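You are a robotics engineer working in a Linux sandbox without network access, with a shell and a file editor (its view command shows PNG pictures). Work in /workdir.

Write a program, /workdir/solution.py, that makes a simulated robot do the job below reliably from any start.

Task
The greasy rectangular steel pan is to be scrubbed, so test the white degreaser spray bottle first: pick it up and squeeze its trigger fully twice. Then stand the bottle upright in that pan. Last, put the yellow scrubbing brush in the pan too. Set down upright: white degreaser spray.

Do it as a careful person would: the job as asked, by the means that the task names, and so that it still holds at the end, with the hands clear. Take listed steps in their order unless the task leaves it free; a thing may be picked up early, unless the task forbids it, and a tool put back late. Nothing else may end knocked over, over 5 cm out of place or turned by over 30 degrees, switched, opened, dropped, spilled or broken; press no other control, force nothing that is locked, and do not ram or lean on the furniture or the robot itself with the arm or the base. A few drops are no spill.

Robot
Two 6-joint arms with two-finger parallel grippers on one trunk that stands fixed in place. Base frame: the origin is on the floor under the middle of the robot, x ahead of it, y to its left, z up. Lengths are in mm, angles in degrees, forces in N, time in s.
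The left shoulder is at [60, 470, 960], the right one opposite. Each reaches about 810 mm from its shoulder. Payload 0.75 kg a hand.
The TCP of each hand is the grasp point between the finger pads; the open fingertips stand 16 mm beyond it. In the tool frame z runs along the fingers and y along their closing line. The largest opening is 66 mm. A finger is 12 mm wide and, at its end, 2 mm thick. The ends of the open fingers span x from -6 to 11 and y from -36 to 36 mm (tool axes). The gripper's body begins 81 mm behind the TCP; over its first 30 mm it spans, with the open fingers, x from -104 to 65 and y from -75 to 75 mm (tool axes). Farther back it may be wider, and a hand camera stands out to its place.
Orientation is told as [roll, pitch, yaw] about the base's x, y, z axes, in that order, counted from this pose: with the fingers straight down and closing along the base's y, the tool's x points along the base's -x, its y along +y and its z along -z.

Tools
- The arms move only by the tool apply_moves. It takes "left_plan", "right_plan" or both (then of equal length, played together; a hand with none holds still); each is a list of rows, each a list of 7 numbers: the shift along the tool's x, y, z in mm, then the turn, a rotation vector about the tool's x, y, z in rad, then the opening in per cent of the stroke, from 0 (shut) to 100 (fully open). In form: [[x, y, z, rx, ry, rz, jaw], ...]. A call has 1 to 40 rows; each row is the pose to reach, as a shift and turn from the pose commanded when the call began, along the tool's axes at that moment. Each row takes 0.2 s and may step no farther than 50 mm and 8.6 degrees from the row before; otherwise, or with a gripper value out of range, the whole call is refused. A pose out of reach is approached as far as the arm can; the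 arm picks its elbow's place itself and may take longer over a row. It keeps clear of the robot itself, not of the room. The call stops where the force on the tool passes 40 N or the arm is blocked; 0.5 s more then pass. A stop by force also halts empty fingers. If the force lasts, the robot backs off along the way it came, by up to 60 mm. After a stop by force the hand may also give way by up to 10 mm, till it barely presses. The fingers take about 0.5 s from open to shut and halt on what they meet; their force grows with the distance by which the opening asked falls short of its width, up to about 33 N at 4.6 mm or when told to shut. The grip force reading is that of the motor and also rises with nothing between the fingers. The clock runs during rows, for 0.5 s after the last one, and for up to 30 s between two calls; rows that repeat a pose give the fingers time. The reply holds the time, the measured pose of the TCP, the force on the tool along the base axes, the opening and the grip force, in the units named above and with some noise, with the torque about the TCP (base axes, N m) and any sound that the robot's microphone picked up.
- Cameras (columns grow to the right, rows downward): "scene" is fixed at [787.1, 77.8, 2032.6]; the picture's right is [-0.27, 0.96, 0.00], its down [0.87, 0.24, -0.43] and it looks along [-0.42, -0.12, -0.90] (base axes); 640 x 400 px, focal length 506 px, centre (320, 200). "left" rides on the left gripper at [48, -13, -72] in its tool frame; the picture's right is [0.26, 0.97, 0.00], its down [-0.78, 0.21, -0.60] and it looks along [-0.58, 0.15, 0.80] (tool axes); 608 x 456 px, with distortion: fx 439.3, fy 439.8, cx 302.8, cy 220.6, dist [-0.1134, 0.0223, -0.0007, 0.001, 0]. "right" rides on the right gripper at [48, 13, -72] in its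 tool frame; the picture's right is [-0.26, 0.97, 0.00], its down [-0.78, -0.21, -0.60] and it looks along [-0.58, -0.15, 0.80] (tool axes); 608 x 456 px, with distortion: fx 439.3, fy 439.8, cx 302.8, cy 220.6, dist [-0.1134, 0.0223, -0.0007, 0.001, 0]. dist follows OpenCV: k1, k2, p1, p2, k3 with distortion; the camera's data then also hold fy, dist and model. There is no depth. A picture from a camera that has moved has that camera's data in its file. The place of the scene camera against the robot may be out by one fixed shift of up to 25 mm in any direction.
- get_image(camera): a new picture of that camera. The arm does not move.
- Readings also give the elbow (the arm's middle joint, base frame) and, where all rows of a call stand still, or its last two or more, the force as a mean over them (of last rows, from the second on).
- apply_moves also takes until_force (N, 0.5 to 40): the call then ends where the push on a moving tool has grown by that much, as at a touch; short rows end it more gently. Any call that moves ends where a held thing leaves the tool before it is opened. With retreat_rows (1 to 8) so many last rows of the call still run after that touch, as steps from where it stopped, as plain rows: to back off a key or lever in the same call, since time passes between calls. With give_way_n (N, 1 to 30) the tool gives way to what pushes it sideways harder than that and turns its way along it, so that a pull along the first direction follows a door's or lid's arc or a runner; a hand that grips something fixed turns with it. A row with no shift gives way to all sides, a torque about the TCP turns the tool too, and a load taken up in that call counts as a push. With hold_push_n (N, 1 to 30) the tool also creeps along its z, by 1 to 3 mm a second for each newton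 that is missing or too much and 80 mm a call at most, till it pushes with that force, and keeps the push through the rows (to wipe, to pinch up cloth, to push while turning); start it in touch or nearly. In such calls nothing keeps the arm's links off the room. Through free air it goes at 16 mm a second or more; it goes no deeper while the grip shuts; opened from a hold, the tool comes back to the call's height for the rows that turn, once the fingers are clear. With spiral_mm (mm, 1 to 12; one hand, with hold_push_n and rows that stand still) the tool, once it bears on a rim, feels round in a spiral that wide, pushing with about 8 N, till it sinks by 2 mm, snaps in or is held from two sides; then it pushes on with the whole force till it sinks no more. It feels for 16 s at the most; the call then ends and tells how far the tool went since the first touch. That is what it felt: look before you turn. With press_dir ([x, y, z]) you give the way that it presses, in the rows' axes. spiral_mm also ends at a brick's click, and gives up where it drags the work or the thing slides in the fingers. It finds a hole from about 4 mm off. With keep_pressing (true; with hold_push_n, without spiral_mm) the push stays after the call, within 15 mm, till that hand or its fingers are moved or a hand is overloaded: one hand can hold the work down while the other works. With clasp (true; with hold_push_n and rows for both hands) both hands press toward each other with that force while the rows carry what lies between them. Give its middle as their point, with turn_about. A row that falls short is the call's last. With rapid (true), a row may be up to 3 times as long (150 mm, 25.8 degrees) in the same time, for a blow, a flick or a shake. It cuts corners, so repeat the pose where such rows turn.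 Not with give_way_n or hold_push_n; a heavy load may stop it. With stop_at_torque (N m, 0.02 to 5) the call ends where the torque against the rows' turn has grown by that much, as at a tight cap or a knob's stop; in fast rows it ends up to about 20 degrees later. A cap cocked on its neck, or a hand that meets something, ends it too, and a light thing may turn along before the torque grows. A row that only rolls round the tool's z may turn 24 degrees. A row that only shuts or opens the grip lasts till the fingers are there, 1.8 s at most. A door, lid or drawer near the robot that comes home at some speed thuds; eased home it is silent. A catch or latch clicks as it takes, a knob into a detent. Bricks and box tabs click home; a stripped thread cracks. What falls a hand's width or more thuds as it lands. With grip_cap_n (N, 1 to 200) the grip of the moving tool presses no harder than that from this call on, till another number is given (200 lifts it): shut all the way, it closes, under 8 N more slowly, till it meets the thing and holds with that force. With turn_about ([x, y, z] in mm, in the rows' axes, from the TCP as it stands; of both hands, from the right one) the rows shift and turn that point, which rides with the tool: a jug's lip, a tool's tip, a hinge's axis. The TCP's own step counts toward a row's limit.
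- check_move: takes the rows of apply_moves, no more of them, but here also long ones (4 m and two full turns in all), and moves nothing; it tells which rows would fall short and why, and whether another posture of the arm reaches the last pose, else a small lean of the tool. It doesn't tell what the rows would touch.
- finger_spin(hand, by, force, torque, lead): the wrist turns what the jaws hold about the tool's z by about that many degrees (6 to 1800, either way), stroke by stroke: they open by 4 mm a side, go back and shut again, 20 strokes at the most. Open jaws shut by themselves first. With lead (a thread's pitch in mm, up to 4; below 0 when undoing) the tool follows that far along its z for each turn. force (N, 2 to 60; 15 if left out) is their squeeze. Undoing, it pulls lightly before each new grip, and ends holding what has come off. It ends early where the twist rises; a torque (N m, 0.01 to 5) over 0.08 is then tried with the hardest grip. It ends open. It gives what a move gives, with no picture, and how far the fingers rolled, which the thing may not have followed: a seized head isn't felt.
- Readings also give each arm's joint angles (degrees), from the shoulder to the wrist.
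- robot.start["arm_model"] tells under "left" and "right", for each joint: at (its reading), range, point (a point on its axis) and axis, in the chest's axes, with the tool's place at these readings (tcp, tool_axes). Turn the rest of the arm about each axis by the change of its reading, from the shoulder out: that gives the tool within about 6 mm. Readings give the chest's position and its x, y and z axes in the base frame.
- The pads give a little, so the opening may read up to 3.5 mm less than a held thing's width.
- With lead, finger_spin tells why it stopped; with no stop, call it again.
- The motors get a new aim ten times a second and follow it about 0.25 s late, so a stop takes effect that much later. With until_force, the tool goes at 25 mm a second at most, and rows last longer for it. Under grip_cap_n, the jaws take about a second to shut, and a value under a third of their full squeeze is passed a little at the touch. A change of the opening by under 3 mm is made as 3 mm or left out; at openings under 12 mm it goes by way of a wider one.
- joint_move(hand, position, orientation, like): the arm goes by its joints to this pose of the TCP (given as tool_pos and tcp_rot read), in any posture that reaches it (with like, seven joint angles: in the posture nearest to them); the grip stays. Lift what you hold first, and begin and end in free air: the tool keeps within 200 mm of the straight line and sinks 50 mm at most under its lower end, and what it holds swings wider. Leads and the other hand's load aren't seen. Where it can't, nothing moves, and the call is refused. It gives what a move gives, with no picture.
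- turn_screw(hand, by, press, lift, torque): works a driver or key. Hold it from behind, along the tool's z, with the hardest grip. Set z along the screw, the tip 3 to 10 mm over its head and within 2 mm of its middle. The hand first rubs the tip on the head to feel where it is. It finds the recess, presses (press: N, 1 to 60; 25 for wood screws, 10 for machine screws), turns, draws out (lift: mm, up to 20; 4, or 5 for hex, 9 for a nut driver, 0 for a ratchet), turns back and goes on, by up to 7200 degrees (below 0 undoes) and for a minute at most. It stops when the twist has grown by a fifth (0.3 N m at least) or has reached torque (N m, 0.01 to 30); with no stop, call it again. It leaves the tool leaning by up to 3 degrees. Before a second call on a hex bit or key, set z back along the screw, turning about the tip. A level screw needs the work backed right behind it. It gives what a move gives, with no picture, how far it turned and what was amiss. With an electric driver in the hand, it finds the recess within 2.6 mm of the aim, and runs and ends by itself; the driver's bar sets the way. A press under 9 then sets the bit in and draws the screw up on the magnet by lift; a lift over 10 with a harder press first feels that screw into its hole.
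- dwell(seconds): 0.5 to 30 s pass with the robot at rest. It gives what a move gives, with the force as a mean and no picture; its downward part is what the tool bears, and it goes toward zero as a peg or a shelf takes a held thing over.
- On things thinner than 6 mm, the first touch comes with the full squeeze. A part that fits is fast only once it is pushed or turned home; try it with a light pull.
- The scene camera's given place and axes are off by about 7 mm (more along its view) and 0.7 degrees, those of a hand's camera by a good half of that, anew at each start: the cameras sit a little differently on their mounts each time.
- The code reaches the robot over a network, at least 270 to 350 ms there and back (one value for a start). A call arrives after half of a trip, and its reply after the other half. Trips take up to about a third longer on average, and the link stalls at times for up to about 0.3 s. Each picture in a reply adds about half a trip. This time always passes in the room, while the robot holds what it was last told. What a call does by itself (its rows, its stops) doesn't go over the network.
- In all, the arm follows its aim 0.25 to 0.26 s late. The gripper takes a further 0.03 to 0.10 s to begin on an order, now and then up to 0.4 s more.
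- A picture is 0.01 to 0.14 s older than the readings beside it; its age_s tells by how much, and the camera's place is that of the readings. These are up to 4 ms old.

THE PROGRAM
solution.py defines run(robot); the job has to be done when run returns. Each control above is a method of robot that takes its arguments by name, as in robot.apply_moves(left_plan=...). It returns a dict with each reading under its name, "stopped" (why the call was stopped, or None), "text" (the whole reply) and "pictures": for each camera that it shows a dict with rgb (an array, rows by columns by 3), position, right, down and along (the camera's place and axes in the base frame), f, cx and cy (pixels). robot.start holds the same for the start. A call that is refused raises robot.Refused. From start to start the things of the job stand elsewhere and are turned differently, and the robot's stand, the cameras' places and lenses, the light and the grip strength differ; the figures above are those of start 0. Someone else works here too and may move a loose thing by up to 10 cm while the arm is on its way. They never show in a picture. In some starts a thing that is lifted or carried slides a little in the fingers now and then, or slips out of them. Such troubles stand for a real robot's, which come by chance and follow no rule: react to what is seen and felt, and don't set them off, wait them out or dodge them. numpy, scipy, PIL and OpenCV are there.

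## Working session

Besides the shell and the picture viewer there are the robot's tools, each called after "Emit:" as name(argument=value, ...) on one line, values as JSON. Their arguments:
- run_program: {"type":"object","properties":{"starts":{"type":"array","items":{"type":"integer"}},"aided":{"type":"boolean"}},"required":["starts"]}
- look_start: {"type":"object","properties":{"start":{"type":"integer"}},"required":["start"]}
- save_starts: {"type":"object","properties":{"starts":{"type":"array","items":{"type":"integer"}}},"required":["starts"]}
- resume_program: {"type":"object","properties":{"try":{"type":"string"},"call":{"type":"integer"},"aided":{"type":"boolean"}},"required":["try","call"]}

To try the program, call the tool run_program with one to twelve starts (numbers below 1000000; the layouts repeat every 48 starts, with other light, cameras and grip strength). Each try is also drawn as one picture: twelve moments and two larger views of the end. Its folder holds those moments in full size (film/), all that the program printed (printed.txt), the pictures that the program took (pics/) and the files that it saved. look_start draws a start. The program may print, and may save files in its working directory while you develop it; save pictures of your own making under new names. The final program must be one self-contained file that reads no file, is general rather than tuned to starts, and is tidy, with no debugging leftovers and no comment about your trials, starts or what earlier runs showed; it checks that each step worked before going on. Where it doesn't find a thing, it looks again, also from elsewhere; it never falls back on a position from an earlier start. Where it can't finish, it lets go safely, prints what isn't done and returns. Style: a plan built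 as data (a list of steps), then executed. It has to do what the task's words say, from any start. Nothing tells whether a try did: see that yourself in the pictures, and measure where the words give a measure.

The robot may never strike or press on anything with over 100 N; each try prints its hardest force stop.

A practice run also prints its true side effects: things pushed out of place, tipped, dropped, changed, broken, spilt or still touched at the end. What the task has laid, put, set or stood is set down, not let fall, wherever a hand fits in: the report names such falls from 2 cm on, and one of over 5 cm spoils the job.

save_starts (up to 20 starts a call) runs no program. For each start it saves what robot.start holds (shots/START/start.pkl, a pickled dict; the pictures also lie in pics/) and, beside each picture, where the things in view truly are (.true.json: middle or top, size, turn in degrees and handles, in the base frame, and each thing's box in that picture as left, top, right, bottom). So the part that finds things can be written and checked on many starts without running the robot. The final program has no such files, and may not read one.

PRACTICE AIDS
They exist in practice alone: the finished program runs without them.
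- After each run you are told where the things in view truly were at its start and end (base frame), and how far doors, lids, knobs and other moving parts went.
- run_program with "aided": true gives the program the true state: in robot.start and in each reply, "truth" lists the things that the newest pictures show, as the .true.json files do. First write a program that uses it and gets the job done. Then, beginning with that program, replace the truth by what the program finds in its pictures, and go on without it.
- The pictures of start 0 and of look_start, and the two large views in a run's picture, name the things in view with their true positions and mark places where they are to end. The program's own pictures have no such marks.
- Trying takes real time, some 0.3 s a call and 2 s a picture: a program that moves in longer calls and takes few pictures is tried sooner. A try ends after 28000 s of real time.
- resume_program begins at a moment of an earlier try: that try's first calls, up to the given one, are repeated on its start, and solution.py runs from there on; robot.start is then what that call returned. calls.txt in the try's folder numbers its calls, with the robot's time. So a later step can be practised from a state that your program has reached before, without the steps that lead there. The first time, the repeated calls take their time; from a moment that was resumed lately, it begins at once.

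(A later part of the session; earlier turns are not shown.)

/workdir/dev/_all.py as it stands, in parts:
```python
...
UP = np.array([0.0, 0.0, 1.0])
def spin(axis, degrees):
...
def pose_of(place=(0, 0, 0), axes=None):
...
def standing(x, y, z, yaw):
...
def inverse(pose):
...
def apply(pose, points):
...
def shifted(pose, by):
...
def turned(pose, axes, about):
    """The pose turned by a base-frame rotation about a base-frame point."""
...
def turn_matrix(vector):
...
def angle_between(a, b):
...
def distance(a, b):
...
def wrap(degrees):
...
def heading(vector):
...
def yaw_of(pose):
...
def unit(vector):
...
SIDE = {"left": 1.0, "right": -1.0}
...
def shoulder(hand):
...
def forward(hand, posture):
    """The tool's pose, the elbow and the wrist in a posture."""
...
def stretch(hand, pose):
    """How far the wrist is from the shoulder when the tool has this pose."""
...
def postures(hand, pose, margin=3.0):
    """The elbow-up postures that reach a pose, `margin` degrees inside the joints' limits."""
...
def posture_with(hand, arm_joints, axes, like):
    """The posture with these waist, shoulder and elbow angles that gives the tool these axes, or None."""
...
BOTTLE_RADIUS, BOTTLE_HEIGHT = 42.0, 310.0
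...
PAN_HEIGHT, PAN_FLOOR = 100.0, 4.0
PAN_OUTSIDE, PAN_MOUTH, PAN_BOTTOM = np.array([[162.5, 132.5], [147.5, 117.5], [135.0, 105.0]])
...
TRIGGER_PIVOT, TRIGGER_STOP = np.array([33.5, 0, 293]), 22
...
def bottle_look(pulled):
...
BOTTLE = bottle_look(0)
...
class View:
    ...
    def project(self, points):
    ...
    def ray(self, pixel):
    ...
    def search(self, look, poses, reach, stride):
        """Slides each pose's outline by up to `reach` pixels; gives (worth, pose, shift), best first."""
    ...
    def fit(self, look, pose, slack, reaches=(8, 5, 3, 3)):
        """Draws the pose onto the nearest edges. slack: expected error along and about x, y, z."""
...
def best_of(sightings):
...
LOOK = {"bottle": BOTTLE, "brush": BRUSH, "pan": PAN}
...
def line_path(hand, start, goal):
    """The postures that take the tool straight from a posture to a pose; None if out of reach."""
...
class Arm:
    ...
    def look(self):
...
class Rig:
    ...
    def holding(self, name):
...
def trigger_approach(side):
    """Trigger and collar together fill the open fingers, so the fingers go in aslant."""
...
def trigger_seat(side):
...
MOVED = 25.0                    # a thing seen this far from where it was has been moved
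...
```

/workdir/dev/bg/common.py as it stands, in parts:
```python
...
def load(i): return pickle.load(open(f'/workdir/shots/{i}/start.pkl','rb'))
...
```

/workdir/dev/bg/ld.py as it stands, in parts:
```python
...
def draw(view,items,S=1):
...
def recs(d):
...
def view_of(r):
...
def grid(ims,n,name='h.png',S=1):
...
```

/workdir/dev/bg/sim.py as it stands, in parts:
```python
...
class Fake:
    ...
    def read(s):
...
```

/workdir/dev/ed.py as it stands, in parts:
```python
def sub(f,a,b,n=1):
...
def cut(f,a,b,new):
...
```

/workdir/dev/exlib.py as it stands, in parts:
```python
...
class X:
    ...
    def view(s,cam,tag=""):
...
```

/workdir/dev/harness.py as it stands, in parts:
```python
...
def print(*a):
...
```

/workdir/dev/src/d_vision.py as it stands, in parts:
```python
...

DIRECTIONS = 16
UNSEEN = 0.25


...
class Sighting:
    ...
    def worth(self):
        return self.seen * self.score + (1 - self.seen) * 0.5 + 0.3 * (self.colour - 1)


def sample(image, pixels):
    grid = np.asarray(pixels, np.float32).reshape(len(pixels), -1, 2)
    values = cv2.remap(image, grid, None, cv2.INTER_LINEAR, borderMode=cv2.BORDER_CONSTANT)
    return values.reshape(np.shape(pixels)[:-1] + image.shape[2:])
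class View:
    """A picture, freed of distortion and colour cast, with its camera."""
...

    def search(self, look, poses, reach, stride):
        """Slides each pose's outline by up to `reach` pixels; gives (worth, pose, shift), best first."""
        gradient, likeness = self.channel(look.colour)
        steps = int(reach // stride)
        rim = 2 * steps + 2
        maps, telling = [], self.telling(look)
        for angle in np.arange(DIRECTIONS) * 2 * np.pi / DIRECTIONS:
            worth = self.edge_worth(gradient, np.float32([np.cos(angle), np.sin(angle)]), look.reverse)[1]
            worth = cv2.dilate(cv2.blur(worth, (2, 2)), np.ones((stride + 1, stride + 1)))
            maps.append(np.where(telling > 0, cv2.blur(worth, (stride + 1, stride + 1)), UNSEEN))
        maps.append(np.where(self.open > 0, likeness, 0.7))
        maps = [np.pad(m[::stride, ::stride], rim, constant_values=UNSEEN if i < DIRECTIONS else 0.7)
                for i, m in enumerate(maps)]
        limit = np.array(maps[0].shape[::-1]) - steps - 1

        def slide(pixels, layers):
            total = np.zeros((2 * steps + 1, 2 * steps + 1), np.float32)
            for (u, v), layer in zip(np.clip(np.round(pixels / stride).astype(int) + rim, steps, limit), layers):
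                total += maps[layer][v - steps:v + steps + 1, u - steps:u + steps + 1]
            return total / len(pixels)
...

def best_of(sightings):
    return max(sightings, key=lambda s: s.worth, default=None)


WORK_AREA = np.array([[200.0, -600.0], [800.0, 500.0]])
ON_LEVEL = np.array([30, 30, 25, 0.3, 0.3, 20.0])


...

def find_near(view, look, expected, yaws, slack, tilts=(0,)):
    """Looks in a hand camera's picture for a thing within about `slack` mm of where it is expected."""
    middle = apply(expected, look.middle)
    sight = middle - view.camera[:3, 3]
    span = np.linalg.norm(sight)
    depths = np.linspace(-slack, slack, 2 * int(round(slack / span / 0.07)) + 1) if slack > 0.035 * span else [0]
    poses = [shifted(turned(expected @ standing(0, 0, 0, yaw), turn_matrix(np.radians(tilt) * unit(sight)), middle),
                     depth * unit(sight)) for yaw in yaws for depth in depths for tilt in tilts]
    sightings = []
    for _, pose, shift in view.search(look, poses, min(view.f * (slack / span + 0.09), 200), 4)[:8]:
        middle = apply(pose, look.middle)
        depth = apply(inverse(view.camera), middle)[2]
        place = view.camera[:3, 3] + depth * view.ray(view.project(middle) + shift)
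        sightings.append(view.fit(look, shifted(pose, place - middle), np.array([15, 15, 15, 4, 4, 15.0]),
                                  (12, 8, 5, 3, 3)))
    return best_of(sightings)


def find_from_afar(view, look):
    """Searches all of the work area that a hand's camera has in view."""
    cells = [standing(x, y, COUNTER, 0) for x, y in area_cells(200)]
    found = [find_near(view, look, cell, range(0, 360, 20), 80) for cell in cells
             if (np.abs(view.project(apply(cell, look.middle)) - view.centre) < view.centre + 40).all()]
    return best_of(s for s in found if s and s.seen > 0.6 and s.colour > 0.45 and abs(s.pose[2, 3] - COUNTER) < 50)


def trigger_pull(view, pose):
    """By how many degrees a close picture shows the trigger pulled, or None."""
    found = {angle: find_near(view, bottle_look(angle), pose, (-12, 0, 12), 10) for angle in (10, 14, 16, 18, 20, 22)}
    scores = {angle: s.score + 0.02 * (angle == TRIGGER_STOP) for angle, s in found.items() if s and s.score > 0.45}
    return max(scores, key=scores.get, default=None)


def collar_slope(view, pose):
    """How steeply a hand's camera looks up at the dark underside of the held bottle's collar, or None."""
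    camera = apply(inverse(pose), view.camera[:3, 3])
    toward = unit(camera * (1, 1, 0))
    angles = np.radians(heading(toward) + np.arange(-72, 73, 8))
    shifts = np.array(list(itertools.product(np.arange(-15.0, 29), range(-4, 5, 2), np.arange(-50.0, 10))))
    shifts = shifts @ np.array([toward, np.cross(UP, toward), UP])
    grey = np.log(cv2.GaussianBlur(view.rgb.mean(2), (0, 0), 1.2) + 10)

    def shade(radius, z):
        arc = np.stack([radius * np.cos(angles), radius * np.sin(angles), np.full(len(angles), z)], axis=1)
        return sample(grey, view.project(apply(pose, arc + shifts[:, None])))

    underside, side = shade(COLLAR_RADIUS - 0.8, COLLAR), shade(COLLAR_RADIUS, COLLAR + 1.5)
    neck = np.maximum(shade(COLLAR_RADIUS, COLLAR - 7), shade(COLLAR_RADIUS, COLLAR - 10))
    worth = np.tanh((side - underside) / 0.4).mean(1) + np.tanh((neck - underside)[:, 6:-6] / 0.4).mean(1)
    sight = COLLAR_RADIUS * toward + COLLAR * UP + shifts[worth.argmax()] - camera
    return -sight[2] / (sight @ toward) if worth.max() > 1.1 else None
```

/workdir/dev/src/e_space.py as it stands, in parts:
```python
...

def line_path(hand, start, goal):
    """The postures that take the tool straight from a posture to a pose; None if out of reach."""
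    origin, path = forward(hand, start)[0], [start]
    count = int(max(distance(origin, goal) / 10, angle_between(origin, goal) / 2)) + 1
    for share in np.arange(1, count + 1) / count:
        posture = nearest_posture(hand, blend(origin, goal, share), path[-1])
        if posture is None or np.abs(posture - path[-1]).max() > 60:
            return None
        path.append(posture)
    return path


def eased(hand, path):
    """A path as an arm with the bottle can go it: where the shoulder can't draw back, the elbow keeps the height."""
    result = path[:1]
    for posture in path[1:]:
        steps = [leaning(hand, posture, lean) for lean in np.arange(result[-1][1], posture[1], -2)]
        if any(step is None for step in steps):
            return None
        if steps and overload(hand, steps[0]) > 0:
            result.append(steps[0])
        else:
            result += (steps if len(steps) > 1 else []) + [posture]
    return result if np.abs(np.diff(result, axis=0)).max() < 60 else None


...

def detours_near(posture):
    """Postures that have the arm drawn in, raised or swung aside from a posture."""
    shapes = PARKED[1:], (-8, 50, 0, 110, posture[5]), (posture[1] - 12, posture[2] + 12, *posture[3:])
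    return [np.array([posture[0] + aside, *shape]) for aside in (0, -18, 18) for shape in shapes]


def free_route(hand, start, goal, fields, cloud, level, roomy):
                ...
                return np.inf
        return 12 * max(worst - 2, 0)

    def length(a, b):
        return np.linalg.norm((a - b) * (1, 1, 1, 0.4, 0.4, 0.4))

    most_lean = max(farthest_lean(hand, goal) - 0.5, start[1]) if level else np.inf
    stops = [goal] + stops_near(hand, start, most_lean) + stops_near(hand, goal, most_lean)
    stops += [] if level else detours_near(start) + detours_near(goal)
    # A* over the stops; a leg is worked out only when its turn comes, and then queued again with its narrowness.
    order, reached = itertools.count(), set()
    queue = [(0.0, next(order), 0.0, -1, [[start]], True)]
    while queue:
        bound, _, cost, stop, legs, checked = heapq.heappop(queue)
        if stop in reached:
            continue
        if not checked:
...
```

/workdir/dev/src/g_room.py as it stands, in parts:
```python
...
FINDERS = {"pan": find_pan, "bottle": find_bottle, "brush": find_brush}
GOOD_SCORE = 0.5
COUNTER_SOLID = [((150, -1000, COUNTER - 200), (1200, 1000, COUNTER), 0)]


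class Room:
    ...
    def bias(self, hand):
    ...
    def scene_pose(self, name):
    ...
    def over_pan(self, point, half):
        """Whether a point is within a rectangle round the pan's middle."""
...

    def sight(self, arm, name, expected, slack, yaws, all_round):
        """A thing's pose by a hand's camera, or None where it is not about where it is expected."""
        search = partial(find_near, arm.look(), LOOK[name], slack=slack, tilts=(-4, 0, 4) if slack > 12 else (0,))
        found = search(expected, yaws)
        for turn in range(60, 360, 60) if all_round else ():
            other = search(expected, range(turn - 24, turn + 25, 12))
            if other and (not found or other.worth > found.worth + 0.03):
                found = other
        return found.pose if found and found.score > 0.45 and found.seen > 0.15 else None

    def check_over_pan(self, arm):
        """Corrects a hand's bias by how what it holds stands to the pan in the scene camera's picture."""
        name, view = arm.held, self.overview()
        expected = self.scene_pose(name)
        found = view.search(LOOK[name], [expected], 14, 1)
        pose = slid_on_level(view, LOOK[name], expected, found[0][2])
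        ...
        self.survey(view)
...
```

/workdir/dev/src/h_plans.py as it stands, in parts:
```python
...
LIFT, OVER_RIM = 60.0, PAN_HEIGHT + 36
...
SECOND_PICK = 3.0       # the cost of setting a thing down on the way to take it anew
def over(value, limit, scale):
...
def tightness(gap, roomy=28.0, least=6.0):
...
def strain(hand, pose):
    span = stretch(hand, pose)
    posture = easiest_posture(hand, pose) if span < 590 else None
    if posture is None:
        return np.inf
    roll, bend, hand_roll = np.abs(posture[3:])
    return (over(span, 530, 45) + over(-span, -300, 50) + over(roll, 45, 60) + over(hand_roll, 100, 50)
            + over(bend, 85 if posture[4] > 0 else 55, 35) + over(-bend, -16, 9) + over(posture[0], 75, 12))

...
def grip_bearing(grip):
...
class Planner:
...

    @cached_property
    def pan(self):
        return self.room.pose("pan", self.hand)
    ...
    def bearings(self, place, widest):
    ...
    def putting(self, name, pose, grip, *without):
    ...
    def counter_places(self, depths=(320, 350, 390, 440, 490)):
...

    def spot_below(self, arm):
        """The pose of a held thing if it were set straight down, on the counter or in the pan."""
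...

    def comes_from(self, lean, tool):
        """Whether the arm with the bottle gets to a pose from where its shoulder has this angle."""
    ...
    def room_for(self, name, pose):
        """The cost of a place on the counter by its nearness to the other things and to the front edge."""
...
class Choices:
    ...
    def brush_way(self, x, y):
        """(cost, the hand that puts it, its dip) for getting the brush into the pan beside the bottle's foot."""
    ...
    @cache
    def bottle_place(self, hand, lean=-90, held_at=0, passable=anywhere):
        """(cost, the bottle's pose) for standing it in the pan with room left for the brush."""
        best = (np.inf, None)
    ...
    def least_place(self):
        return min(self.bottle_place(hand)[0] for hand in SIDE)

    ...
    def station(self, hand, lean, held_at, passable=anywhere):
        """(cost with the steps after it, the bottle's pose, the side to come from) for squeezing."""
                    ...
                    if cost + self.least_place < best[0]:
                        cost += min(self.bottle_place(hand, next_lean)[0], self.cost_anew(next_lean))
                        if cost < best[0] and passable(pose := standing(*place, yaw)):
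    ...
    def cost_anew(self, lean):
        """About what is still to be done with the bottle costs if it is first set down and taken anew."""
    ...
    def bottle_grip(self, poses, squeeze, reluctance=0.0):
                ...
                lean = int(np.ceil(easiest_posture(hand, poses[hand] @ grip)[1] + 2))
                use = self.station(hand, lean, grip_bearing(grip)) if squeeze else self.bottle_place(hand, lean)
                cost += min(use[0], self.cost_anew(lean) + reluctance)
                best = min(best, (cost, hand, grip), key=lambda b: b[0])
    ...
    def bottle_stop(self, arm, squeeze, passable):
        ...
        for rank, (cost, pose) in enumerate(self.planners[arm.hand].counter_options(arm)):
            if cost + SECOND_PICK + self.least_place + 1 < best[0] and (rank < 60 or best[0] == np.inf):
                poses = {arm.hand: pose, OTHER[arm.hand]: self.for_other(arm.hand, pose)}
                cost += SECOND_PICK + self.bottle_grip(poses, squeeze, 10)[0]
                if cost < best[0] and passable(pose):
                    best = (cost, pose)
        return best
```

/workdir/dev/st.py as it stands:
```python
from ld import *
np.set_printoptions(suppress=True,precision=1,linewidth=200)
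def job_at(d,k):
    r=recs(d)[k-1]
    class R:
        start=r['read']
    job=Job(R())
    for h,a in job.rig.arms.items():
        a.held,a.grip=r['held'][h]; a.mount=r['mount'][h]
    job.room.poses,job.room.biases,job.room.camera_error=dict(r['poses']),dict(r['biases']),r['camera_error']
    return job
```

```bash
cd /workdir/dev; cat > t_first.py <<'E'
from ld import *
import time
np.set_printoptions(suppress=True,precision=2,linewidth=200)
A,B,C=pickle.load(open('sets.pkl','rb'))
def near(view, look, expected, yaws, slack, tilts=(0,), div=4, n=8, dstep=0.07):
    middle = apply(expected, look.middle)
    sight = middle - view.camera[:3, 3]
    span = np.linalg.norm(sight)
    depths = np.linspace(-slack, slack, 2 * int(round(slack / span / dstep)) + 1) if slack > 0.035 * span else [0]
    asides = (-0.7*slack,0,0.7*slack) if slack>0.15*span else (0,)
    poses = [shifted(turned(expected @ standing(0, 0, 0, yaw), turn_matrix(np.radians(tilt) * unit(sight)), middle),
                     depth * unit(sight)+aside*view.camera[:3,0]) for yaw in yaws for depth in depths for tilt in tilts for aside in asides]
    kept = []
    for _, pose, shift in view.search(look, poses, min(view.f * (slack / span/len(asides)*(1 if len(asides)==1 else 1.3) + 0.09), 200), 4):
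        middle = apply(pose, look.middle)
        depth = apply(inverse(view.camera), middle)[2]
        pose = shifted(pose,view.camera[:3, 3] + depth * view.ray(view.project(middle) + shift)-middle)
        if sum(distance(pose,k)<slack/div for k in kept)<2: kept.append(pose)
        if len(kept)==n: break
    return best_of(view.fit(look, pose, np.array([15, 15, 15, 4, 4, 15.0]),(12, 8, 5, 3, 3)) for pose in kept)
rng=np.random.default_rng(0)
V={'a':lambda v,l,e:near(v,l,e,(-12,0,12),60,(-4,0,4)),'b':lambda v,l,e:near(v,l,e,(-12,0,12),60,(-4,0,4),3,16),'c':lambda v,l,e:near(v,l,e,(0,),60,(-4,0,4),3,16),'d':lambda v,l,e:near(v,l,e,(-12,0,12),70,(-4,0,4),2,16)}
res={k:[] for k in V}; T={k:0 for k in V}
for d,k,r,name,exp,t,o in A:
    if name!='bottle' or o: continue
    v=view_of(r); look=LOOK[name]
    if t is None or d.endswith('3058') and k<18:
        print(d,k,[(n,round(s.score,2),round(s.seen,2),(s.pose-exp)[:3,3].round().tolist(),round(wrap(yaw_of(s.pose)-yaw_of(exp)))) for n,f in V.items() for s in [f(v,look,exp)]])
        continue
    for j in range(4):
        a=rng.uniform(0,6.3); e=shifted(standing(*t[:3,3],yaw_of(t)+rng.normal(0,5)),np.array([np.cos(a),np.sin(a),0])*rng.uniform(45,70)+UP*rng.normal(0,8))
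        for n,f in V.items():
            t0=time.time(); s=f(v,look,e); T[n]+=time.time()-t0
            res[n].append(s is not None and s.score>0.45 and np.linalg.norm(apply(s.pose,look.middle)-apply(t,look.middle))<20 and abs(wrap(yaw_of(s.pose)-yaw_of(t)))<20)
            if not res[n][-1]: print('  miss',n,d,k,round(s.score,2),(apply(s.pose,look.middle)-apply(t,look.middle)).round(),round(wrap(yaw_of(s.pose)-yaw_of(t))),(t-e)[:3,3].round())
for n in V: print(n,np.mean(res[n]),len(res[n]),T[n]/len(res[n]))
E
python t_first.py
```

```text
  miss d 040_start2028 15 0.44 [-5. -0. -1.] 14 [52. 47.  7.]
040_start2029 3 [('a', 0.28, 0.34, [17.0, -69.0, -24.0], 9), ('b', 0.28, 0.34, [17.0, -69.0, -24.0], 9), ('c', 0.66, 0.33, [61.0, -16.0, 19.0], -5), ('d', 0.67, 0.33, [60.0, -18.0, 18.0], -5)]
  miss a 040_start3033 3 0.26 [40. 25. 23.] -3 [-42. -42.   5.]
  miss a 040_start3033 3 0.2 [52. -6. 33.] -3 [-29.  62. -11.]
  miss b 040_start3033 3 0.2 [52. -6. 33.] -3 [-29.  62. -11.]
  miss c 040_start3033 3 0.13 [ 74. -59.   8.] -1 [-29.  62. -11.]
  miss d 040_start3033 3 0.4 [ 3. -1.  6.] -5 [62. 22. -3.]
  miss a 040_start3041 3 0.39 [39. 28. 34.] 0 [-32.  37.   2.]
  miss c 040_start3041 3 0.39 [39. 28. 34.] 0 [-32.  37.   2.]
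  miss d 040_start3041 3 0.37 [24. 14. 16.] 2 [-32.  37.   2.]
  miss a 040_start3041 3 0.18 [-14. -50. -21.] 3 [11. 54.  3.]
  miss b 040_start3041 3 0.58 [-14. -12.  -9.] -1 [11. 54.  3.]
040_start3058 3 [('a', 0.39, 0.25, [-78.0, -21.0, 5.0], -19), ('b', 0.39, 0.25, [-78.0, -21.0, 5.0], -19), ('c', 0.75, 0.22, [-37.0, 17.0, 10.0], 0), ('d', 0.73, 0.26, [-38.0, 18.0, 9.0], -1)]
040_start3058 6 [('a', 0.33, 0.28, [-16.0, -10.0, 37.0], 6), ('b', 0.33, 0.28, [-16.0, -10.0, 37.0], 6), ('c', 0.34, 0.21, [22.0, 15.0, 51.0], 5), ('d', 0.33, 0.24, [-2.0, -23.0, 0.0], 15)]
040_start3058 10 [('a', 0.42, 0.27, [-38.0, 10.0, 8.0], 0), ('b', 0.4, 0.28, [-42.0, 8.0, 8.0], 11), ('c', 0.47, 0.28, [-38.0, 9.0, 9.0], 0), ('d', 0.36, 0.27, [-44.0, 9.0, 7.0], 20)]
040_start3058 13 [('a', 0.37, 0.24, [-78.0, -18.0, 5.0], -19), ('b', 0.37, 0.24, [-78.0, -18.0, 5.0], -19), ('c', 0.74, 0.23, [-36.0, 19.0, 10.0], -1), ('d', 0.72, 0.17, [-37.0, 17.0, 10.0], 0)]
040_start3058 17 [('a', 0.37, 0.16, [55.0, 21.0, 26.0], -5), ('b', 0.37, 0.16, [55.0, 21.0, 26.0], -5), ('c', 0.72, 0.19, [-38.0, 23.0, 8.0], 0), ('d', 0.29, 0.18, [46.0, 22.0, 44.0], -6)]
  miss a 040_start3058 21 0.39 [10.  6. 11.] -1 [69. 11. -9.]
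  miss b 040_start3058 21 0.36 [-10.  -2.  -7.] -3 [69. 11. -9.]
  miss c 040_start3058 21 0.37 [-3. -1.  2.] -2 [69. 11. -9.]
  miss c 040_start3058 21 0.32 [ 7.  5. 11.] -2 [61. 33. -6.]
  miss c 040_start3059 3 0.14 [-11.  24.  37.] 12 [49.  0. -1.]
a 0.921875 64 0.39885754883289337
b 0.953125 64 0.45408718287944794
c 0.921875 64 0.26390523090958595
d 0.953125 64 0.5018238835036755
```

```bash
cd /workdir/dev; python - <<'E'
s=open('t_first.py').read()
a=s.index("V={"); b=s.index("res={")
s=s[:a]+'''import _all
def U(u,*a,again=False):
    def f(v,l,e):
        _all.UNSEEN=u; s=near(v,l,e,*a)
        if again: s=best_of([s,near(v,l,s.pose,(-12,0,12),14,(0,),4,6)])
        return s
    return f
V={'a':U(0.35,(-12,0,12),60,(-4,0,4),3,12),'b':U(0.45,(-12,0,12),60,(-4,0,4),3,12),'c':U(0.35,(0,),60,(-4,0,4),3,12,again=True),'d':U(0.45,(0,),60,(-4,0,4),3,12,again=True)}
'''+s[b:]
open('t_first.py','w').write(s)
E
python t_first.py
```

```text
040_start2029 3 [('a', 0.66, 0.33, [61.0, -16.0, 19.0], -5), ('b', 0.66, 0.34, [61.0, -17.0, 19.0], -5), ('c', 0.67, 0.33, [62.0, -16.0, 19.0], -5), ('d', 0.68, 0.33, [61.0, -16.0, 19.0], -5)]
  miss a 040_start3033 3 0.27 [  9. -40. -19.] 2 [-29.  62. -11.]
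  miss b 040_start3033 3 0.22 [ 86. -57.  19.] 9 [-29.  62. -11.]
  miss c 040_start3033 3 0.23 [ 83. -57.  17.] 7 [-29.  62. -11.]
  miss d 040_start3033 3 0.26 [123. -52.  11.] -8 [-29.  62. -11.]
040_start3058 3 [('a', 0.55, 0.17, [33.0, 52.0, 29.0], -14), ('b', 0.51, 0.17, [55.0, 76.0, -9.0], -11), ('c', 0.75, 0.22, [-37.0, 17.0, 10.0], 0), ('d', 0.75, 0.22, [-37.0, 17.0, 10.0], 0)]
040_start3058 6 [('a', 0.35, 0.14, [58.0, 29.0, 16.0], -3), ('b', 0.35, 0.14, [58.0, 29.0, 16.0], -3), ('c', 0.34, 0.21, [22.0, 15.0, 51.0], 5), ('d', 0.39, 0.21, [53.0, 24.0, 24.0], -3)]
040_start3058 10 [('a', 0.4, 0.28, [-42.0, 8.0, 8.0], 11), ('b', 0.4, 0.28, [-42.0, 8.0, 8.0], 11), ('c', 0.47, 0.28, [-38.0, 9.0, 9.0], 0), ('d', 0.46, 0.26, [-41.0, 9.0, 9.0], 1)]
040_start3058 13 [('a', 0.37, 0.24, [-78.0, -18.0, 5.0], -19), ('b', 0.38, 0.16, [19.0, 60.0, 17.0], -13), ('c', 0.74, 0.22, [-38.0, 16.0, 9.0], 0), ('d', 0.74, 0.22, [-38.0, 16.0, 9.0], 0)]
040_start3058 17 [('a', 0.72, 0.19, [-38.0, 23.0, 8.0], 0), ('b', 0.72, 0.19, [-38.0, 23.0, 8.0], 0), ('c', 0.72, 0.19, [-38.0, 23.0, 8.0], 0), ('d', 0.72, 0.19, [-38.0, 23.0, 8.0], 0)]
a 0.984375 64 0.42138145864009857
b 0.984375 64 0.41571369767189026
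c 0.984375 64 0.341374184936285
d 0.984375 64 0.34004541859030724
```

```bash
cd /workdir/dev; cp -r src src_040; cat ed.py; python - <<'E'
from ed import *
f='src/d_vision.py'
sub(f,'''DIRECTIONS = 16
UNSEEN = 0.25
''','''DIRECTIONS = 16
''')
sub(f,'''        return self.seen * self.score + (1 - self.seen) * 0.5 + 0.3 * (self.colour - 1)
''','''        return self.seen * self.score + (1 - self.seen) * 0.5 + 0.3 * (self.colour - 1)

    def beats(self, score):
        """Whether it scores higher than this; more is asked of an outline of which little is in view."""
        return self.seen > 0.15 and self.score > score + max(0.3 - self.seen, 0)
''')
sub(f,'''    def search(self, look, poses, reach, stride):
        """Slides each pose's outline by up to `reach` pixels; gives (worth, pose, shift), best first."""''','''    def search(self, look, poses, reach, stride, unseen=0.25):
        """Slides each pose's outline by up to `reach` pixels; gives (worth, pose, shift), best first.

        What is out of view counts as much as `unseen`."""''')
sub(f,"(stride + 1, stride + 1)), UNSEEN))","(stride + 1, stride + 1)), unseen))")
sub(f,"constant_values=UNSEEN if","constant_values=unseen if")
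cut(f,'def find_near(','def find_from_afar(','''def find_near(view, look, expected, yaws, slack):
    """Looks in a hand camera's picture for a thing within about `slack` mm of where it is expected."""
    middle = apply(expected, look.middle)
    sight, span = unit(middle - view.camera[:3, 3]), np.linalg.norm(middle - view.camera[:3, 3])
    depths = np.linspace(-slack, slack, 2 * int(round(slack / span / 0.07)) + 1) if slack > 0.035 * span else [0]
    asides, reach = ((-0.7, 0, 0.7), 0.45 * slack) if slack > 0.15 * span else ((0,), slack)
    poses = [shifted(turned(expected @ standing(0, 0, 0, yaw), turn_matrix(np.radians(tilt) * sight), middle),
                     depth * sight + aside * slack * view.camera[:3, 0])
             for yaw, depth, aside, tilt in itertools.product(yaws, depths, asides, (-4, 0, 4) if slack > 12 else (0,))]
    kept = []
    for _, pose, shift in view.search(look, poses, min(view.f * (reach / span + 0.09), 200), 4, 0.35):
        middle = apply(pose, look.middle)
        depth = apply(inverse(view.camera), middle)[2]
        pose = shifted(pose, view.camera[:3, 3] + depth * view.ray(view.project(middle) + shift) - middle)
        if len(kept) < 12 and sum(distance(pose, k) < slack / 3 and angle_between(pose, k) < 10 for k in kept) < 2:
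            kept.append(pose)
    return best_of(view.fit(look, pose, CLOSE_BY, (12, 8, 5, 3, 3)) for pose in kept)


def find_about(view, look, expected, slack):
    """Like find_near, but it searches on, more widely and round its best find, until it is sure."""
    found = find_near(view, look, expected, (0,), slack)
    if found and not found.beats(0.58):
        found = best_of([found, find_near(view, look, expected, (-24, -12, 0, 12, 24), slack + 15)])
    if found and (slack > 12 or not found.beats(0.58)):
        found = best_of([found, find_near(view, look, found.pose, (-12, 0, 12), 14)])
    return found


''')
sub(f,'''def best_of(sightings):
    return max(sightings, key=lambda s: s.worth, default=None)''','''def best_of(sightings):
    return max(filter(None, sightings), key=lambda s: s.worth, default=None)''')
sub(f,'''ON_LEVEL = np.array([30, 30, 25, 0.3, 0.3, 20.0])
''','''ON_LEVEL, CLOSE_BY = np.array([[30, 30, 25, 0.3, 0.3, 20], [15, 15, 15, 4, 4, 15]])     # slacks for View.fit
''')
cut(f,'def trigger_pull(','def collar_slope(','''def trigger_pull(view, pose):
    """By how many degrees a close picture shows the trigger pulled, or None."""
    starts = [find_about(view, bottle_look(angle), pose, 10) for angle in (14, TRIGGER_STOP)]
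    found = {angle: best_of(view.fit(bottle_look(angle), start.pose, CLOSE_BY, (8, 5, 3, 3)) for start in starts if start)
             for angle in (10, 14, 16, 18, 20, TRIGGER_STOP)}
    scores = {angle: s.score + 0.02 * (angle == TRIGGER_STOP) for angle, s in found.items() if s and s.beats(0.45)}
    return max(scores, key=scores.get, default=None)


''')
E
cat > t_close.py <<'E'
from ld import *
import time,_all
np.set_printoptions(suppress=True,precision=2,linewidth=200)
A,B,C=pickle.load(open('sets.pkl','rb'))
t0=time.time(); sc=[]
for d,k,r,last,p in B:
    s=find_about(view_of(r),BOTTLE,last,10); sc.append(s.score)
    dd=None if p is None else np.linalg.norm(apply(p,BOTTLE.middle)-apply(s.pose,BOTTLE.middle))
    if p is None or s.score<0.5 or dd>3 or angle_between(p,s.pose)>5: print(d,k,round(s.score,2),round(s.seen,2),dd,p is not None and angle_between(p,s.pose).round(),'from last',angle_between(last,s.pose).round())
print(np.percentile(sc,[0,10,50]),(time.time()-t0)/len(B))
t0=time.time()
for d,k,r,last,true in C:
    a=trigger_pull(view_of(r),last)
    if a!=22 or true<21.5: print(d,k,r['read'][r['cam']+'_opening'],true,a)
print((time.time()-t0)/len(C))
E
python t_close.py
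```

```text
def sub(f,a,b,n=1):
    s=open('/workdir/dev/src/'+f).read(); assert s.count(a)>=1,(f,a); assert n==0 or s.count(a)==n,(f,a,s.count(a)); open('/workdir/dev/src/'+f,'w').write(s.replace(a,b))
def cut(f,a,b,new):
    s=open('/workdir/dev/src/'+f).read(); i=s.index(a); j=s.index(b,i) if b else len(s); open('/workdir/dev/src/'+f,'w').write(s[:i]+new+s[j:])Traceback (most recent call last):
  File "<stdin>", line 3, in <module>
  File "/workdir/dev/ed.py", line 2, in sub
    s=open('/workdir/dev/src/'+f).read(); assert s.count(a)>=1,(f,a); assert n==0 or s.count(a)==n,(f,a,s.count(a)); open('/workdir/dev/src/'+f,'w').write(s.replace(a,b))
      ~~~~^^^^^^^^^^^^^^^^^^^^^^^
FileNotFoundError: [Errno 2] No such file or directory: '/workdir/dev/src/src/d_vision.py'
Traceback (most recent call last):
  File "/workdir/dev/t_close.py", line 7, in <module>
    s=find_about(view_of(r),BOTTLE,last,10); sc.append(s.score)
      ^^^^^^^^^^
NameError: name 'find_about' is not defined. Did you mean: 'find_among'?
```

```bash
cd /workdir/dev; python - <<'E'
from ed import *
f='d_vision.py'
sub(f,'''UNSEEN = 0.25
''','')
sub(f,'''        return self.seen * self.score + (1 - self.seen) * 0.5 + 0.3 * (self.colour - 1)
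''','''        return self.seen * self.score + (1 - self.seen) * 0.5 + 0.3 * (self.colour - 1)

    def beats(self, score):
        """Whether it scores higher than this; more is asked of an outline of which little is in view."""
        return self.seen > 0.15 and self.score > score + max(0.3 - self.seen, 0)
''')
sub(f,'''    def search(self, look, poses, reach, stride):
        """Slides each pose's outline by up to `reach` pixels; gives (worth, pose, shift), best first."""''','''    def search(self, look, poses, reach, stride, unseen=0.25):
        """Slides each pose's outline by up to `reach` pixels; gives (worth, pose, shift), best first.

        What is out of view counts as much as `unseen`."""''')
sub(f,"(stride + 1, stride + 1)), UNSEEN))","(stride + 1, stride + 1)), unseen))")
sub(f,"constant_values=UNSEEN if","constant_values=unseen if")
cut(f,'def find_near(','def find_from_afar(','''def find_near(view, look, expected, yaws, slack):
    """Looks in a hand camera's picture for a thing within about `slack` mm of where it is expected."""
    middle = apply(expected, look.middle)
    sight, span = unit(middle - view.camera[:3, 3]), np.linalg.norm(middle - view.camera[:3, 3])
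    depths = np.linspace(-slack, slack, 2 * int(round(slack / span / 0.07)) + 1) if slack > 0.035 * span else [0]
    asides, reach = ((-0.7, 0, 0.7), 0.45 * slack) if slack > 0.15 * span else ((0,), slack)
    poses = [shifted(turned(expected @ standing(0, 0, 0, yaw), turn_matrix(np.radians(tilt) * sight), middle),
                     depth * sight + aside * slack * view.camera[:3, 0])
             for yaw, depth, aside, tilt in itertools.product(yaws, depths, asides, (-4, 0, 4) if slack > 12 else (0,))]
    kept = []
    for _, pose, shift in view.search(look, poses, min(view.f * (reach / span + 0.09), 200), 4, 0.35):
        middle = apply(pose, look.middle)
        depth = apply(inverse(view.camera), middle)[2]
        pose = shifted(pose, view.camera[:3, 3] + depth * view.ray(view.project(middle) + shift) - middle)
        if len(kept) < 12 and sum(distance(pose, k) < slack / 3 and angle_between(pose, k) < 10 for k in kept) < 2:
            kept.append(pose)
    return best_of(view.fit(look, pose, CLOSE_BY, (12, 8, 5, 3, 3)) for pose in kept)


def find_about(view, look, expected, slack):
    """Like find_near, but it searches on, more widely and round its best find, until it is sure."""
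    found = find_near(view, look, expected, (0,), slack)
    if found and not found.beats(0.58):
        found = best_of([found, find_near(view, look, expected, (-24, -12, 0, 12, 24), slack + 15)])
    if found and (slack > 12 or not found.beats(0.58)):
        found = best_of([found, find_near(view, look, found.pose, (-12, 0, 12), 14)])
    return found


''')
sub(f,'''    return max(sightings, key=lambda s: s.worth, default=None)''','''    return max(filter(None, sightings), key=lambda s: s.worth, default=None)''')
sub(f,'''ON_LEVEL = np.array([30, 30, 25, 0.3, 0.3, 20.0])
''','''ON_LEVEL, CLOSE_BY = np.array([[30, 30, 25, 0.3, 0.3, 20], [15, 15, 15, 4, 4, 15]])     # slacks for View.fit
''')
cut(f,'def trigger_pull(','def collar_slope(','''def trigger_pull(view, pose):
    """By how many degrees a close picture shows the trigger pulled, or None."""
    starts = [find_about(view, bottle_look(angle), pose, 10) for angle in (14, TRIGGER_STOP)]
    found = {angle: best_of(view.fit(bottle_look(angle), start.pose, CLOSE_BY, (8, 5, 3, 3)) for start in starts if start)
             for angle in (10, 14, 16, 18, 20, TRIGGER_STOP)}
    scores = {angle: s.score + 0.02 * (angle == TRIGGER_STOP) for angle, s in found.items() if s and s.beats(0.45)}
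    return max(scores, key=scores.get, default=None)


''')
E
python t_close.py
```

```text
040_start2028 36 0.7 0.57 None False from last 9.0
040_start2029 36 0.59 0.54 None False from last 0.0
040_start2035 19 0.7 0.56 None False from last 0.0
040_start2035 30 0.69 0.54 None False from last 0.0
040_start3033 24 0.7 0.51 None False from last 20.0
040_start3038 24 0.66 0.53 None False from last 13.0
040_start3038 35 0.68 0.57 None False from last 0.0
040_start3041 24 0.74 0.51 None False from last 21.0
040_start3041 36 0.71 0.55 None False from last 0.0
040_start3058 43 0.19 0.21 36.29451830335135 14.0 from last 14.0
040_start3065 24 0.71 0.5 None False from last 13.0
[0.19 0.61 0.69] 0.1848371744155884
034_start45 9 53.8 18.5 20
034_start45 11 53.5 18.5 18
034_start45 15 54.0 17.9 18
034_start45 17 53.8 17.9 16
034_start45 21 51.0 19.8 20
034_start45 23 50.7 19.8 20
038_start2028 4 57.1 13.8 14
038_start2028 8 56.4 13.7 14
040_start3033 22 47.2 22.0 None
040_start3041 22 47.1 22.0 None
1.3837840870807046
```

```bash
cd /workdir/dev; cat > t12.py <<'E'
from ld import *
A,B,C=pickle.load(open('sets.pkl','rb'))
ims=[]
for d,k,r,last,true in C:
    if (d[-4:],k) in (('3033',22),('3041',22),('3038',22)):
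        v=view_of(r); s=find_about(v,bottle_look(22),last,10); print(s.score,s.seen)
        ims.append(draw(v,[(bottle_look(22).parts,last)])); ims.append(draw(v,[(bottle_look(22).parts,s.pose)]))
grid(ims[::2]+ims[1::2],3,S=0.7)
E
python t12.py; grep -v TEXT ../runs/040_start3058/log.txt | grep -B3 -A4 "#43 " | cut -c1-170
```

```text
0.29092127385135547 0.2974910394265233
0.5605205564599284 0.3728813559322034
0.29828056105601014 0.2078853046594982
   [117 t260] PULL 22 [0.39, 0.39, 0.41, 0.41, 0.44, 0.53]
squeeze the trigger fully again
   [119 t260] #42 l bottle sc 0.65 seen 0.60 col 0.75 d [ 0.5 -1.4 -0.7] dyaw -8 tilt 3.2 tcp [ 31.5 -16.  256.3]
   [121 t265] #43 l bottle sc 0.57 seen 0.49 col 0.51 d [-0.7 -0.3  1.1] dyaw -0 tilt 3.1 tcp [ 14.5  -0.2 254.7]
   [124 t275] SHUT 50.2 true [340.7 -52.1 923. ] yaw 152 tilt 2 trigger 22.0
   [127 t287] PULL 22 [0.53, 0.53, 0.51, 0.52, 0.55, 0.59]
stand the bottle upright in the pan
   [132 t297] #46 survey brush [ 463. -278.  855.] 83 err [ 38.7 -27.8] pan [421. 198. 855.] 84 err [ 36.2 -20.4]
```

View /workdir/dev/h.png

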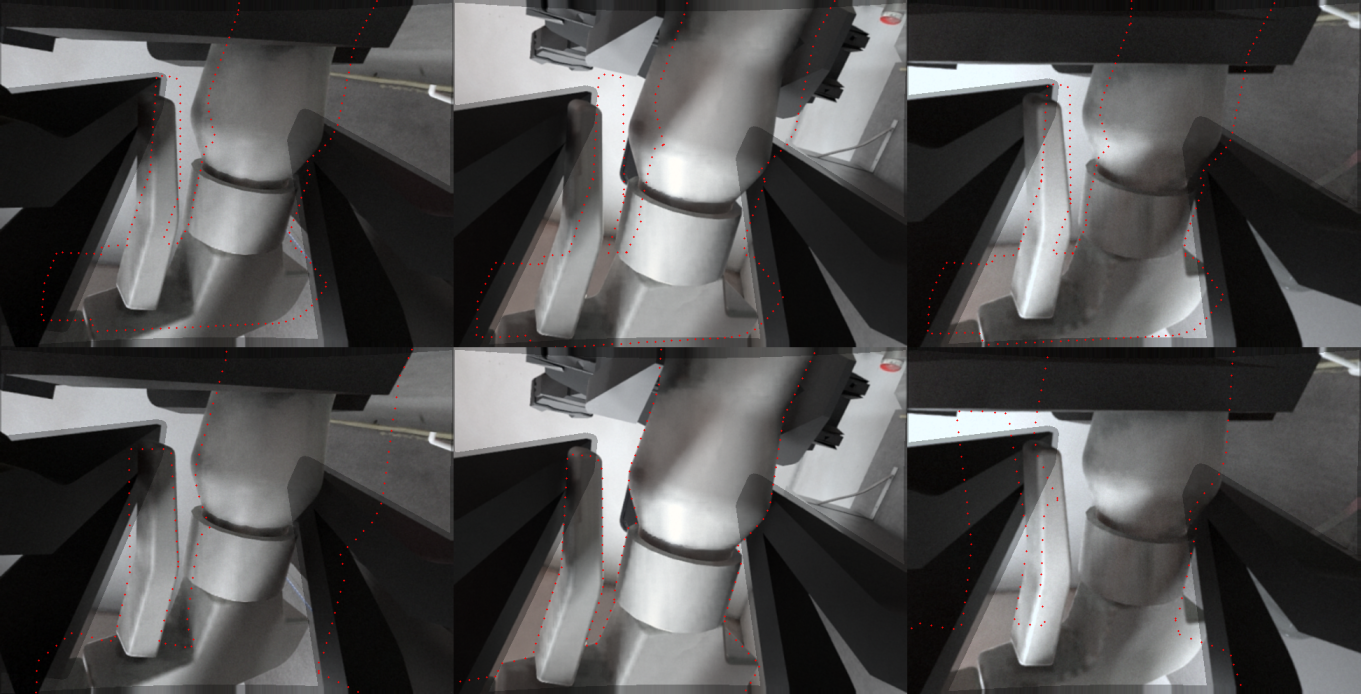

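```bash
cd /workdir/dev; python - <<'E'
from ed import *
f='d_vision.py'
cut(f,'def find_about(','def find_from_afar(','''def find_about(view, look, expected, slack):
    """Like find_near, but it searches on, ever more widely and round its best find, until it is sure."""
    found = None
    for yaws, more in (((0,), 0), ((-33, -22, -11, 11, 22, 33), 0), ((-24, -12, 0, 12, 24), 15)):
        found = surest([found, find_near(view, look, expected, yaws, slack + more)])
        if found and (slack > 12 or not found.beats(SURE)):
            found = surest([found, find_near(view, look, found.pose, (-12, 0, 12), 14)])
        if found and found.beats(SURE):
            break
    return found


''')
sub(f,"    return best_of(view.fit(look, pose, CLOSE_BY, (12, 8, 5, 3, 3)) for pose in kept)","    return surest(view.fit(look, pose, CLOSE_BY, (12, 8, 5, 3, 3)) for pose in kept)")
sub(f,'''    return max(filter(None, sightings), key=lambda s: s.worth, default=None)
''','''    return max(sightings, key=lambda s: s.worth, default=None)


def surest(sightings):
    return max(filter(None, sightings), key=lambda s: (s.beats(LIKELY), s.worth), default=None)
''')
sub(f,"DIRECTIONS = 16\n","DIRECTIONS = 16\nLIKELY, SURE = 0.45, 0.56       # scores of a fit in a hand camera's picture\n")
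sub(f,"{angle: best_of(view.fit(","{angle: surest(view.fit(")
sub(f,"if s and s.beats(0.45)}","if s and s.beats(LIKELY)}")
E
python t_close.py; python - <<'E'
s=open('/workdir/dev/t_first.py').read()
a=s.index("V={'a':U"); b=s.index("res={")
open('/workdir/dev/t_first.py','w').write(s[:a]+"V={'a':lambda v,l,e:find_about(v,l,e,60)}\n"+s[b:].replace("if name!='bottle' or o: continue","pass"))
E
python t_first.py
```

```text
040_start2028 36 0.7 0.57 None False from last 9.0
040_start2029 36 0.59 0.54 None False from last 0.0
040_start2035 19 0.7 0.56 None False from last 0.0
040_start2035 30 0.69 0.54 None False from last 0.0
040_start3033 24 0.69 0.51 None False from last 20.0
040_start3038 24 0.67 0.52 None False from last 13.0
040_start3038 35 0.68 0.57 None False from last 0.0
040_start3041 24 0.73 0.5 None False from last 21.0
040_start3041 36 0.71 0.55 None False from last 0.0
040_start3065 24 0.68 0.5 None False from last 13.0
[0.56 0.6  0.68] 0.1404690623283386
034_start45 9 53.8 18.5 22
034_start45 11 53.5 18.5 18
034_start45 15 54.0 17.9 18
034_start45 17 53.8 17.9 18
034_start45 21 51.0 19.8 20
034_start45 23 50.7 19.8 20
038_start2028 4 57.1 13.8 14
038_start2028 8 56.4 13.7 14
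040_start3041 22 47.1 22.0 None
1.671529211496052
040_start2029 3 [('a', 0.67, 0.33, [60.0, -18.0, 18.0], -5)]
040_start3058 3 [('a', 0.75, 0.22, [-37.0, 17.0, 10.0], 0)]
040_start3058 6 [('a', 0.34, 0.21, [22.0, 15.0, 51.0], 5)]
040_start3058 10 [('a', 0.47, 0.28, [-38.0, 9.0, 9.0], 0)]
040_start3058 13 [('a', 0.74, 0.22, [-38.0, 16.0, 9.0], 0)]
040_start3058 17 [('a', 0.72, 0.19, [-38.0, 23.0, 8.0], 0)]
a 1.0 192 0.4704972915351391
```

```bash
cd /workdir/dev; cat > t12.py <<'E'
from st import *
job=job_at('040_start2035',20); arm=job.rig.arms['left']; print(arm.posture,stretch('left',arm.pose))
pose=recs('040_start2035')[19]['fits'][0][2]
for side in (1,-1):
  for t in trigger_approach(side)[-2:]+[trigger_seat(side)]:
    g=pose@t; print(side,distance(g,arm.pose),stretch('left',g),postures('left',g,0), line_path('left',arm.posture,g) is not None)
E
python t12.py
```

```text
[ 46.6  39.8  27.2  55.6  73.2 -53.1] 600.0432020907157
1 2.130296835500797 600.5345679742013 [array([ 46.8,  40.1,  26.6,  55.6,  73.2, -53. ]), array([  46.8,   40.1,   26.6, -124.4,  -73.2,  127. ])] True
1 27.71250845280644 606.8831006736968 [] False
1 25.37382231845301 552.6924136181823 [array([ 58.9,  21.9,  59.7,  22.8,  33.9, -25.4]), array([  58.9,   21.9,   59.7, -157.2,  -33.9,  154.6])] True
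-1 35.60694692858332 871.3128659430035 [] False
-1 25.648858862675183 847.9334078080705 [] False
-1 28.05740768352668 883.3309011826248 [] False
```

```bash
cd /workdir/dev; python - <<'E'
from ed import *
f='e_space.py'
sub(f,'''def line_path(hand, start, goal):''','''def joins(a, b):
    """Whether the postures of two nearby poses join up; a straight wrist's two rolls may turn against each other."""
    return np.abs(a - b).max() < 60 or max(abs(a[4]), abs(b[4])) < 5 and abs((a - b)[3] + (a - b)[5]) < 20


def line_path(hand, start, goal):''')
sub(f,"if posture is None or np.abs(posture - path[-1]).max() > 60:","if posture is None or not joins(posture, path[-1]):",2)
sub(f,"    return result if np.abs(np.diff(result, axis=0)).max() < 60 else None","    return result if all(joins(*pair) for pair in itertools.pairwise(result)) else None")
sub(f,'''def detours_near(posture):''','''def swung(hand, start, goal):
    """The posture, if any, that has the goal's waist and tool axes with the start's shoulder and elbow."""
    posture = posture_with(hand, (goal[0], *start[1:3]), forward(hand, goal)[0][:3, :3], goal)
    return [] if posture is None else [posture]


def detours_near(posture):''')
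sub(f,"    stops += [] if level else detours_near(start) + detours_near(goal)","    stops += swung(hand, start, goal) if level else detours_near(start) + detours_near(goal)")

f='g_room.py'
cut(f,'    def sight(self','    def check_over_pan','''    def sight(self, arm, name, expected, slack, all_round):
        """A thing's pose by a hand's camera, or None where it is not about where it is expected."""
        view = arm.look()
        found = find_about(view, LOOK[name], expected, slack)
        if all_round or slack > MOVED and not (found and found.beats(LIKELY)):
            other = surest(find_near(view, LOOK[name], expected, range(turn - 24, turn + 25, 12), slack)
                           for turn in range(60, 360, 60))
            if other and other.beats(LIKELY) and not (found and found.beats(LIKELY) and found.worth > other.worth - 0.03):
                found = other
        return found.pose if found and found.beats(LIKELY) else None

    def note_bias(self, hand, name, seen):
        """Takes down how a hand's readings are off, from the pose in which its camera sees a thing."""
        if name not in self.seen_by_hand or self.rig.holding(name):
            self.biases[hand] = apply(seen, LOOK[name].middle) - apply(self.scene_pose(name), LOOK[name].middle)

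''')
sub(f,"GOOD_SCORE = 0.5\n","GOOD_SCORE = 0.5\nMOVED = 25.0        # a thing seen this far from where it was has been moved\n")

f='h_plans.py'
sub(f,"if span < 590 else None\n    if posture is None:","if span < 600 else None\n    if posture is None:")
sub(f,'''    return (over(span, 530, 45) + over(-span, -300, 50) + over(roll, 45, 60) + over(hand_roll, 100, 50)
            + over(bend, 85 if posture[4] > 0 else 55, 35) + over(-bend, -16, 9) + over(posture[0], 75, 12))''','''    return (over(span, 530, 45) + over(span, 565, 12) + over(-span, -300, 50) + over(posture[0], 75, 12)
            + over(roll, 45, 60) + over(hand_roll, 100, 50)
            + over(bend, 85 if posture[4] > 0 else 55, 35) + over(-bend, -16, 9))''')
cut(f,'    def spot_below(self','    def comes_from','''    def spot_below(self, load):
        """The pose of a held thing if it were set straight down, on the counter or in the pan."""
        inside = self.room.over_pan(load[:3, 3] - self.room.bias(self.hand), PAN_BOTTOM)
        return standing(*load[:2, 3], self.floor + PAN_FLOOR * inside, yaw_of(load))

    def within_swing(self, arm):
        """The spots that a held thing gets over if only the waist and the wrist turn, which they always can."""
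        load, wrist = arm.load_pose, forward(self.hand, arm.posture)[2]
        return [self.spot_below(turned(turned(load, spin("z", turn), wrist), spin("z", swing), shoulder(self.hand)))
                for swing in range(-45, 46, 3) for turn in range(-90, 91, 18)]

    def counter_options(self, arm):
        """(cost, pose) for setting a held thing down on the counter, cheapest first; a swing's spots come last."""
        name, grip = arm.held, arm.grip

        def ranked(poses):
            options = [(cost + self.putting(name, pose, grip), pose) for pose in poses
                       if pose[2, 3] == self.floor and (cost := self.room_for(name, pose)) < np.inf]
            return sorted((option for option in options if option[0] < np.inf), key=lambda option: option[0])

        poses = [standing(*place, bearing - heading(grip[:3, 2]))
                 for place in self.counter_places(range(320, 611, 40))[::2] for bearing in self.bearings(place, 80)[::2]]
        poses = [pose for pose in poses if name != "bottle" or self.comes_from(arm.lean, shifted(pose @ grip, LIFT * UP))]
        yield from ranked(poses + [self.spot_below(arm.load_pose)])
        yield from ranked(self.within_swing(arm))

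    def pan_options(self, arm):
        """(cost, pose) for standing the held bottle in the empty pan, cheapest first."""
        held_at = heading(arm.grip[:3, 2])
        options = [(cost, standing(*place, bearing - held_at))
                   for cost, place, bearing, farthest in self.bottle_places if arm.lean <= farthest]
        for pose in self.within_swing(arm):
            margin = (PAN_BOTTOM - BOTTLE_RADIUS - np.abs((inverse(self.pan) @ pose)[:2, 3])).min()
            if margin > 8:
                options.append((2 + tightness(margin, 24, 0) + self.putting("bottle", pose, arm.grip), pose))
        return sorted((option for option in options if option[0] < np.inf), key=lambda option: option[0])

''')
cut(f,'    @cache\n    def bottle_place(self','    @cached_property\n    def least_place','''    def with_brush_room(self, hand, options, passable=anywhere):
        """The cheapest (cost, pose) of some for the bottle in the pan, with the brush's way in counted too."""
        best = (np.inf, None)
        for cost, pose in options:
            if cost < best[0]:
                cost += min(self.brush_way(*np.round(pose[:3, 3] - self.room.bias(hand))[:2])[0], 30)
                if cost < best[0] and passable(pose):
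                    best = (cost, pose)
        return best

    @cache
    def bottle_place(self, hand, lean=-90):
        """The cost of standing the bottle in the pan and laying the brush beside it."""
        places = self.planners[hand].bottle_places
        return self.with_brush_room(hand, [(cost, pose_of(place)) for cost, place, _, most in places if lean <= most])[0]

''')
sub(f,"min(self.bottle_place(hand)[0] for hand in SIDE)","min(self.bottle_place(hand) for hand in SIDE)")
sub(f,"self.bottle_place(hand, next_lean)[0]","self.bottle_place(hand, next_lean)")
sub(f,'''                use = self.station(hand, lean, grip_bearing(grip)) if squeeze else self.bottle_place(hand, lean)
                cost += min(use[0], self.cost_anew(lean) + reluctance)''','''                use = self.station(hand, lean, grip_bearing(grip))[0] if squeeze else self.bottle_place(hand, lean)
                cost += min(use, self.cost_anew(lean) + reluctance)''')
sub(f,'''            if cost + SECOND_PICK + self.least_place + 1 < best[0] and (rank < 60 or best[0] == np.inf):
''','''            if best[0] < np.inf and (rank > 60 or cost + SECOND_PICK + self.least_place + 1 > best[0]):
                break
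            if passable(pose):
''')
sub(f,'''                if cost < best[0] and passable(pose):
                    best = (cost, pose)
        return best

''','''                if cost < best[0] and passable(pose):
                    best = (cost, pose)
        return best

''')
E
tail -16 src/h_plans.py
```

```text
                cost += min(use, self.cost_anew(lean) + reluctance)
                best = min(best, (cost, hand, grip), key=lambda b: b[0])
        return best

    def bottle_stop(self, arm, squeeze, passable):
        """(cost, pose) for standing the held bottle on the counter so that it is best taken anew."""
        best = (np.inf, None)
        for rank, (cost, pose) in enumerate(self.planners[arm.hand].counter_options(arm)):
            if best[0] < np.inf and (rank > 60 or cost + SECOND_PICK + self.least_place + 1 > best[0]):
                break
            if passable(pose):
                poses = {arm.hand: pose, OTHER[arm.hand]: self.for_other(arm.hand, pose)}
                cost += SECOND_PICK + self.bottle_grip(poses, squeeze, 10)[0]
                if cost < best[0] and passable(pose):
                    best = (cost, pose)
        return best
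```

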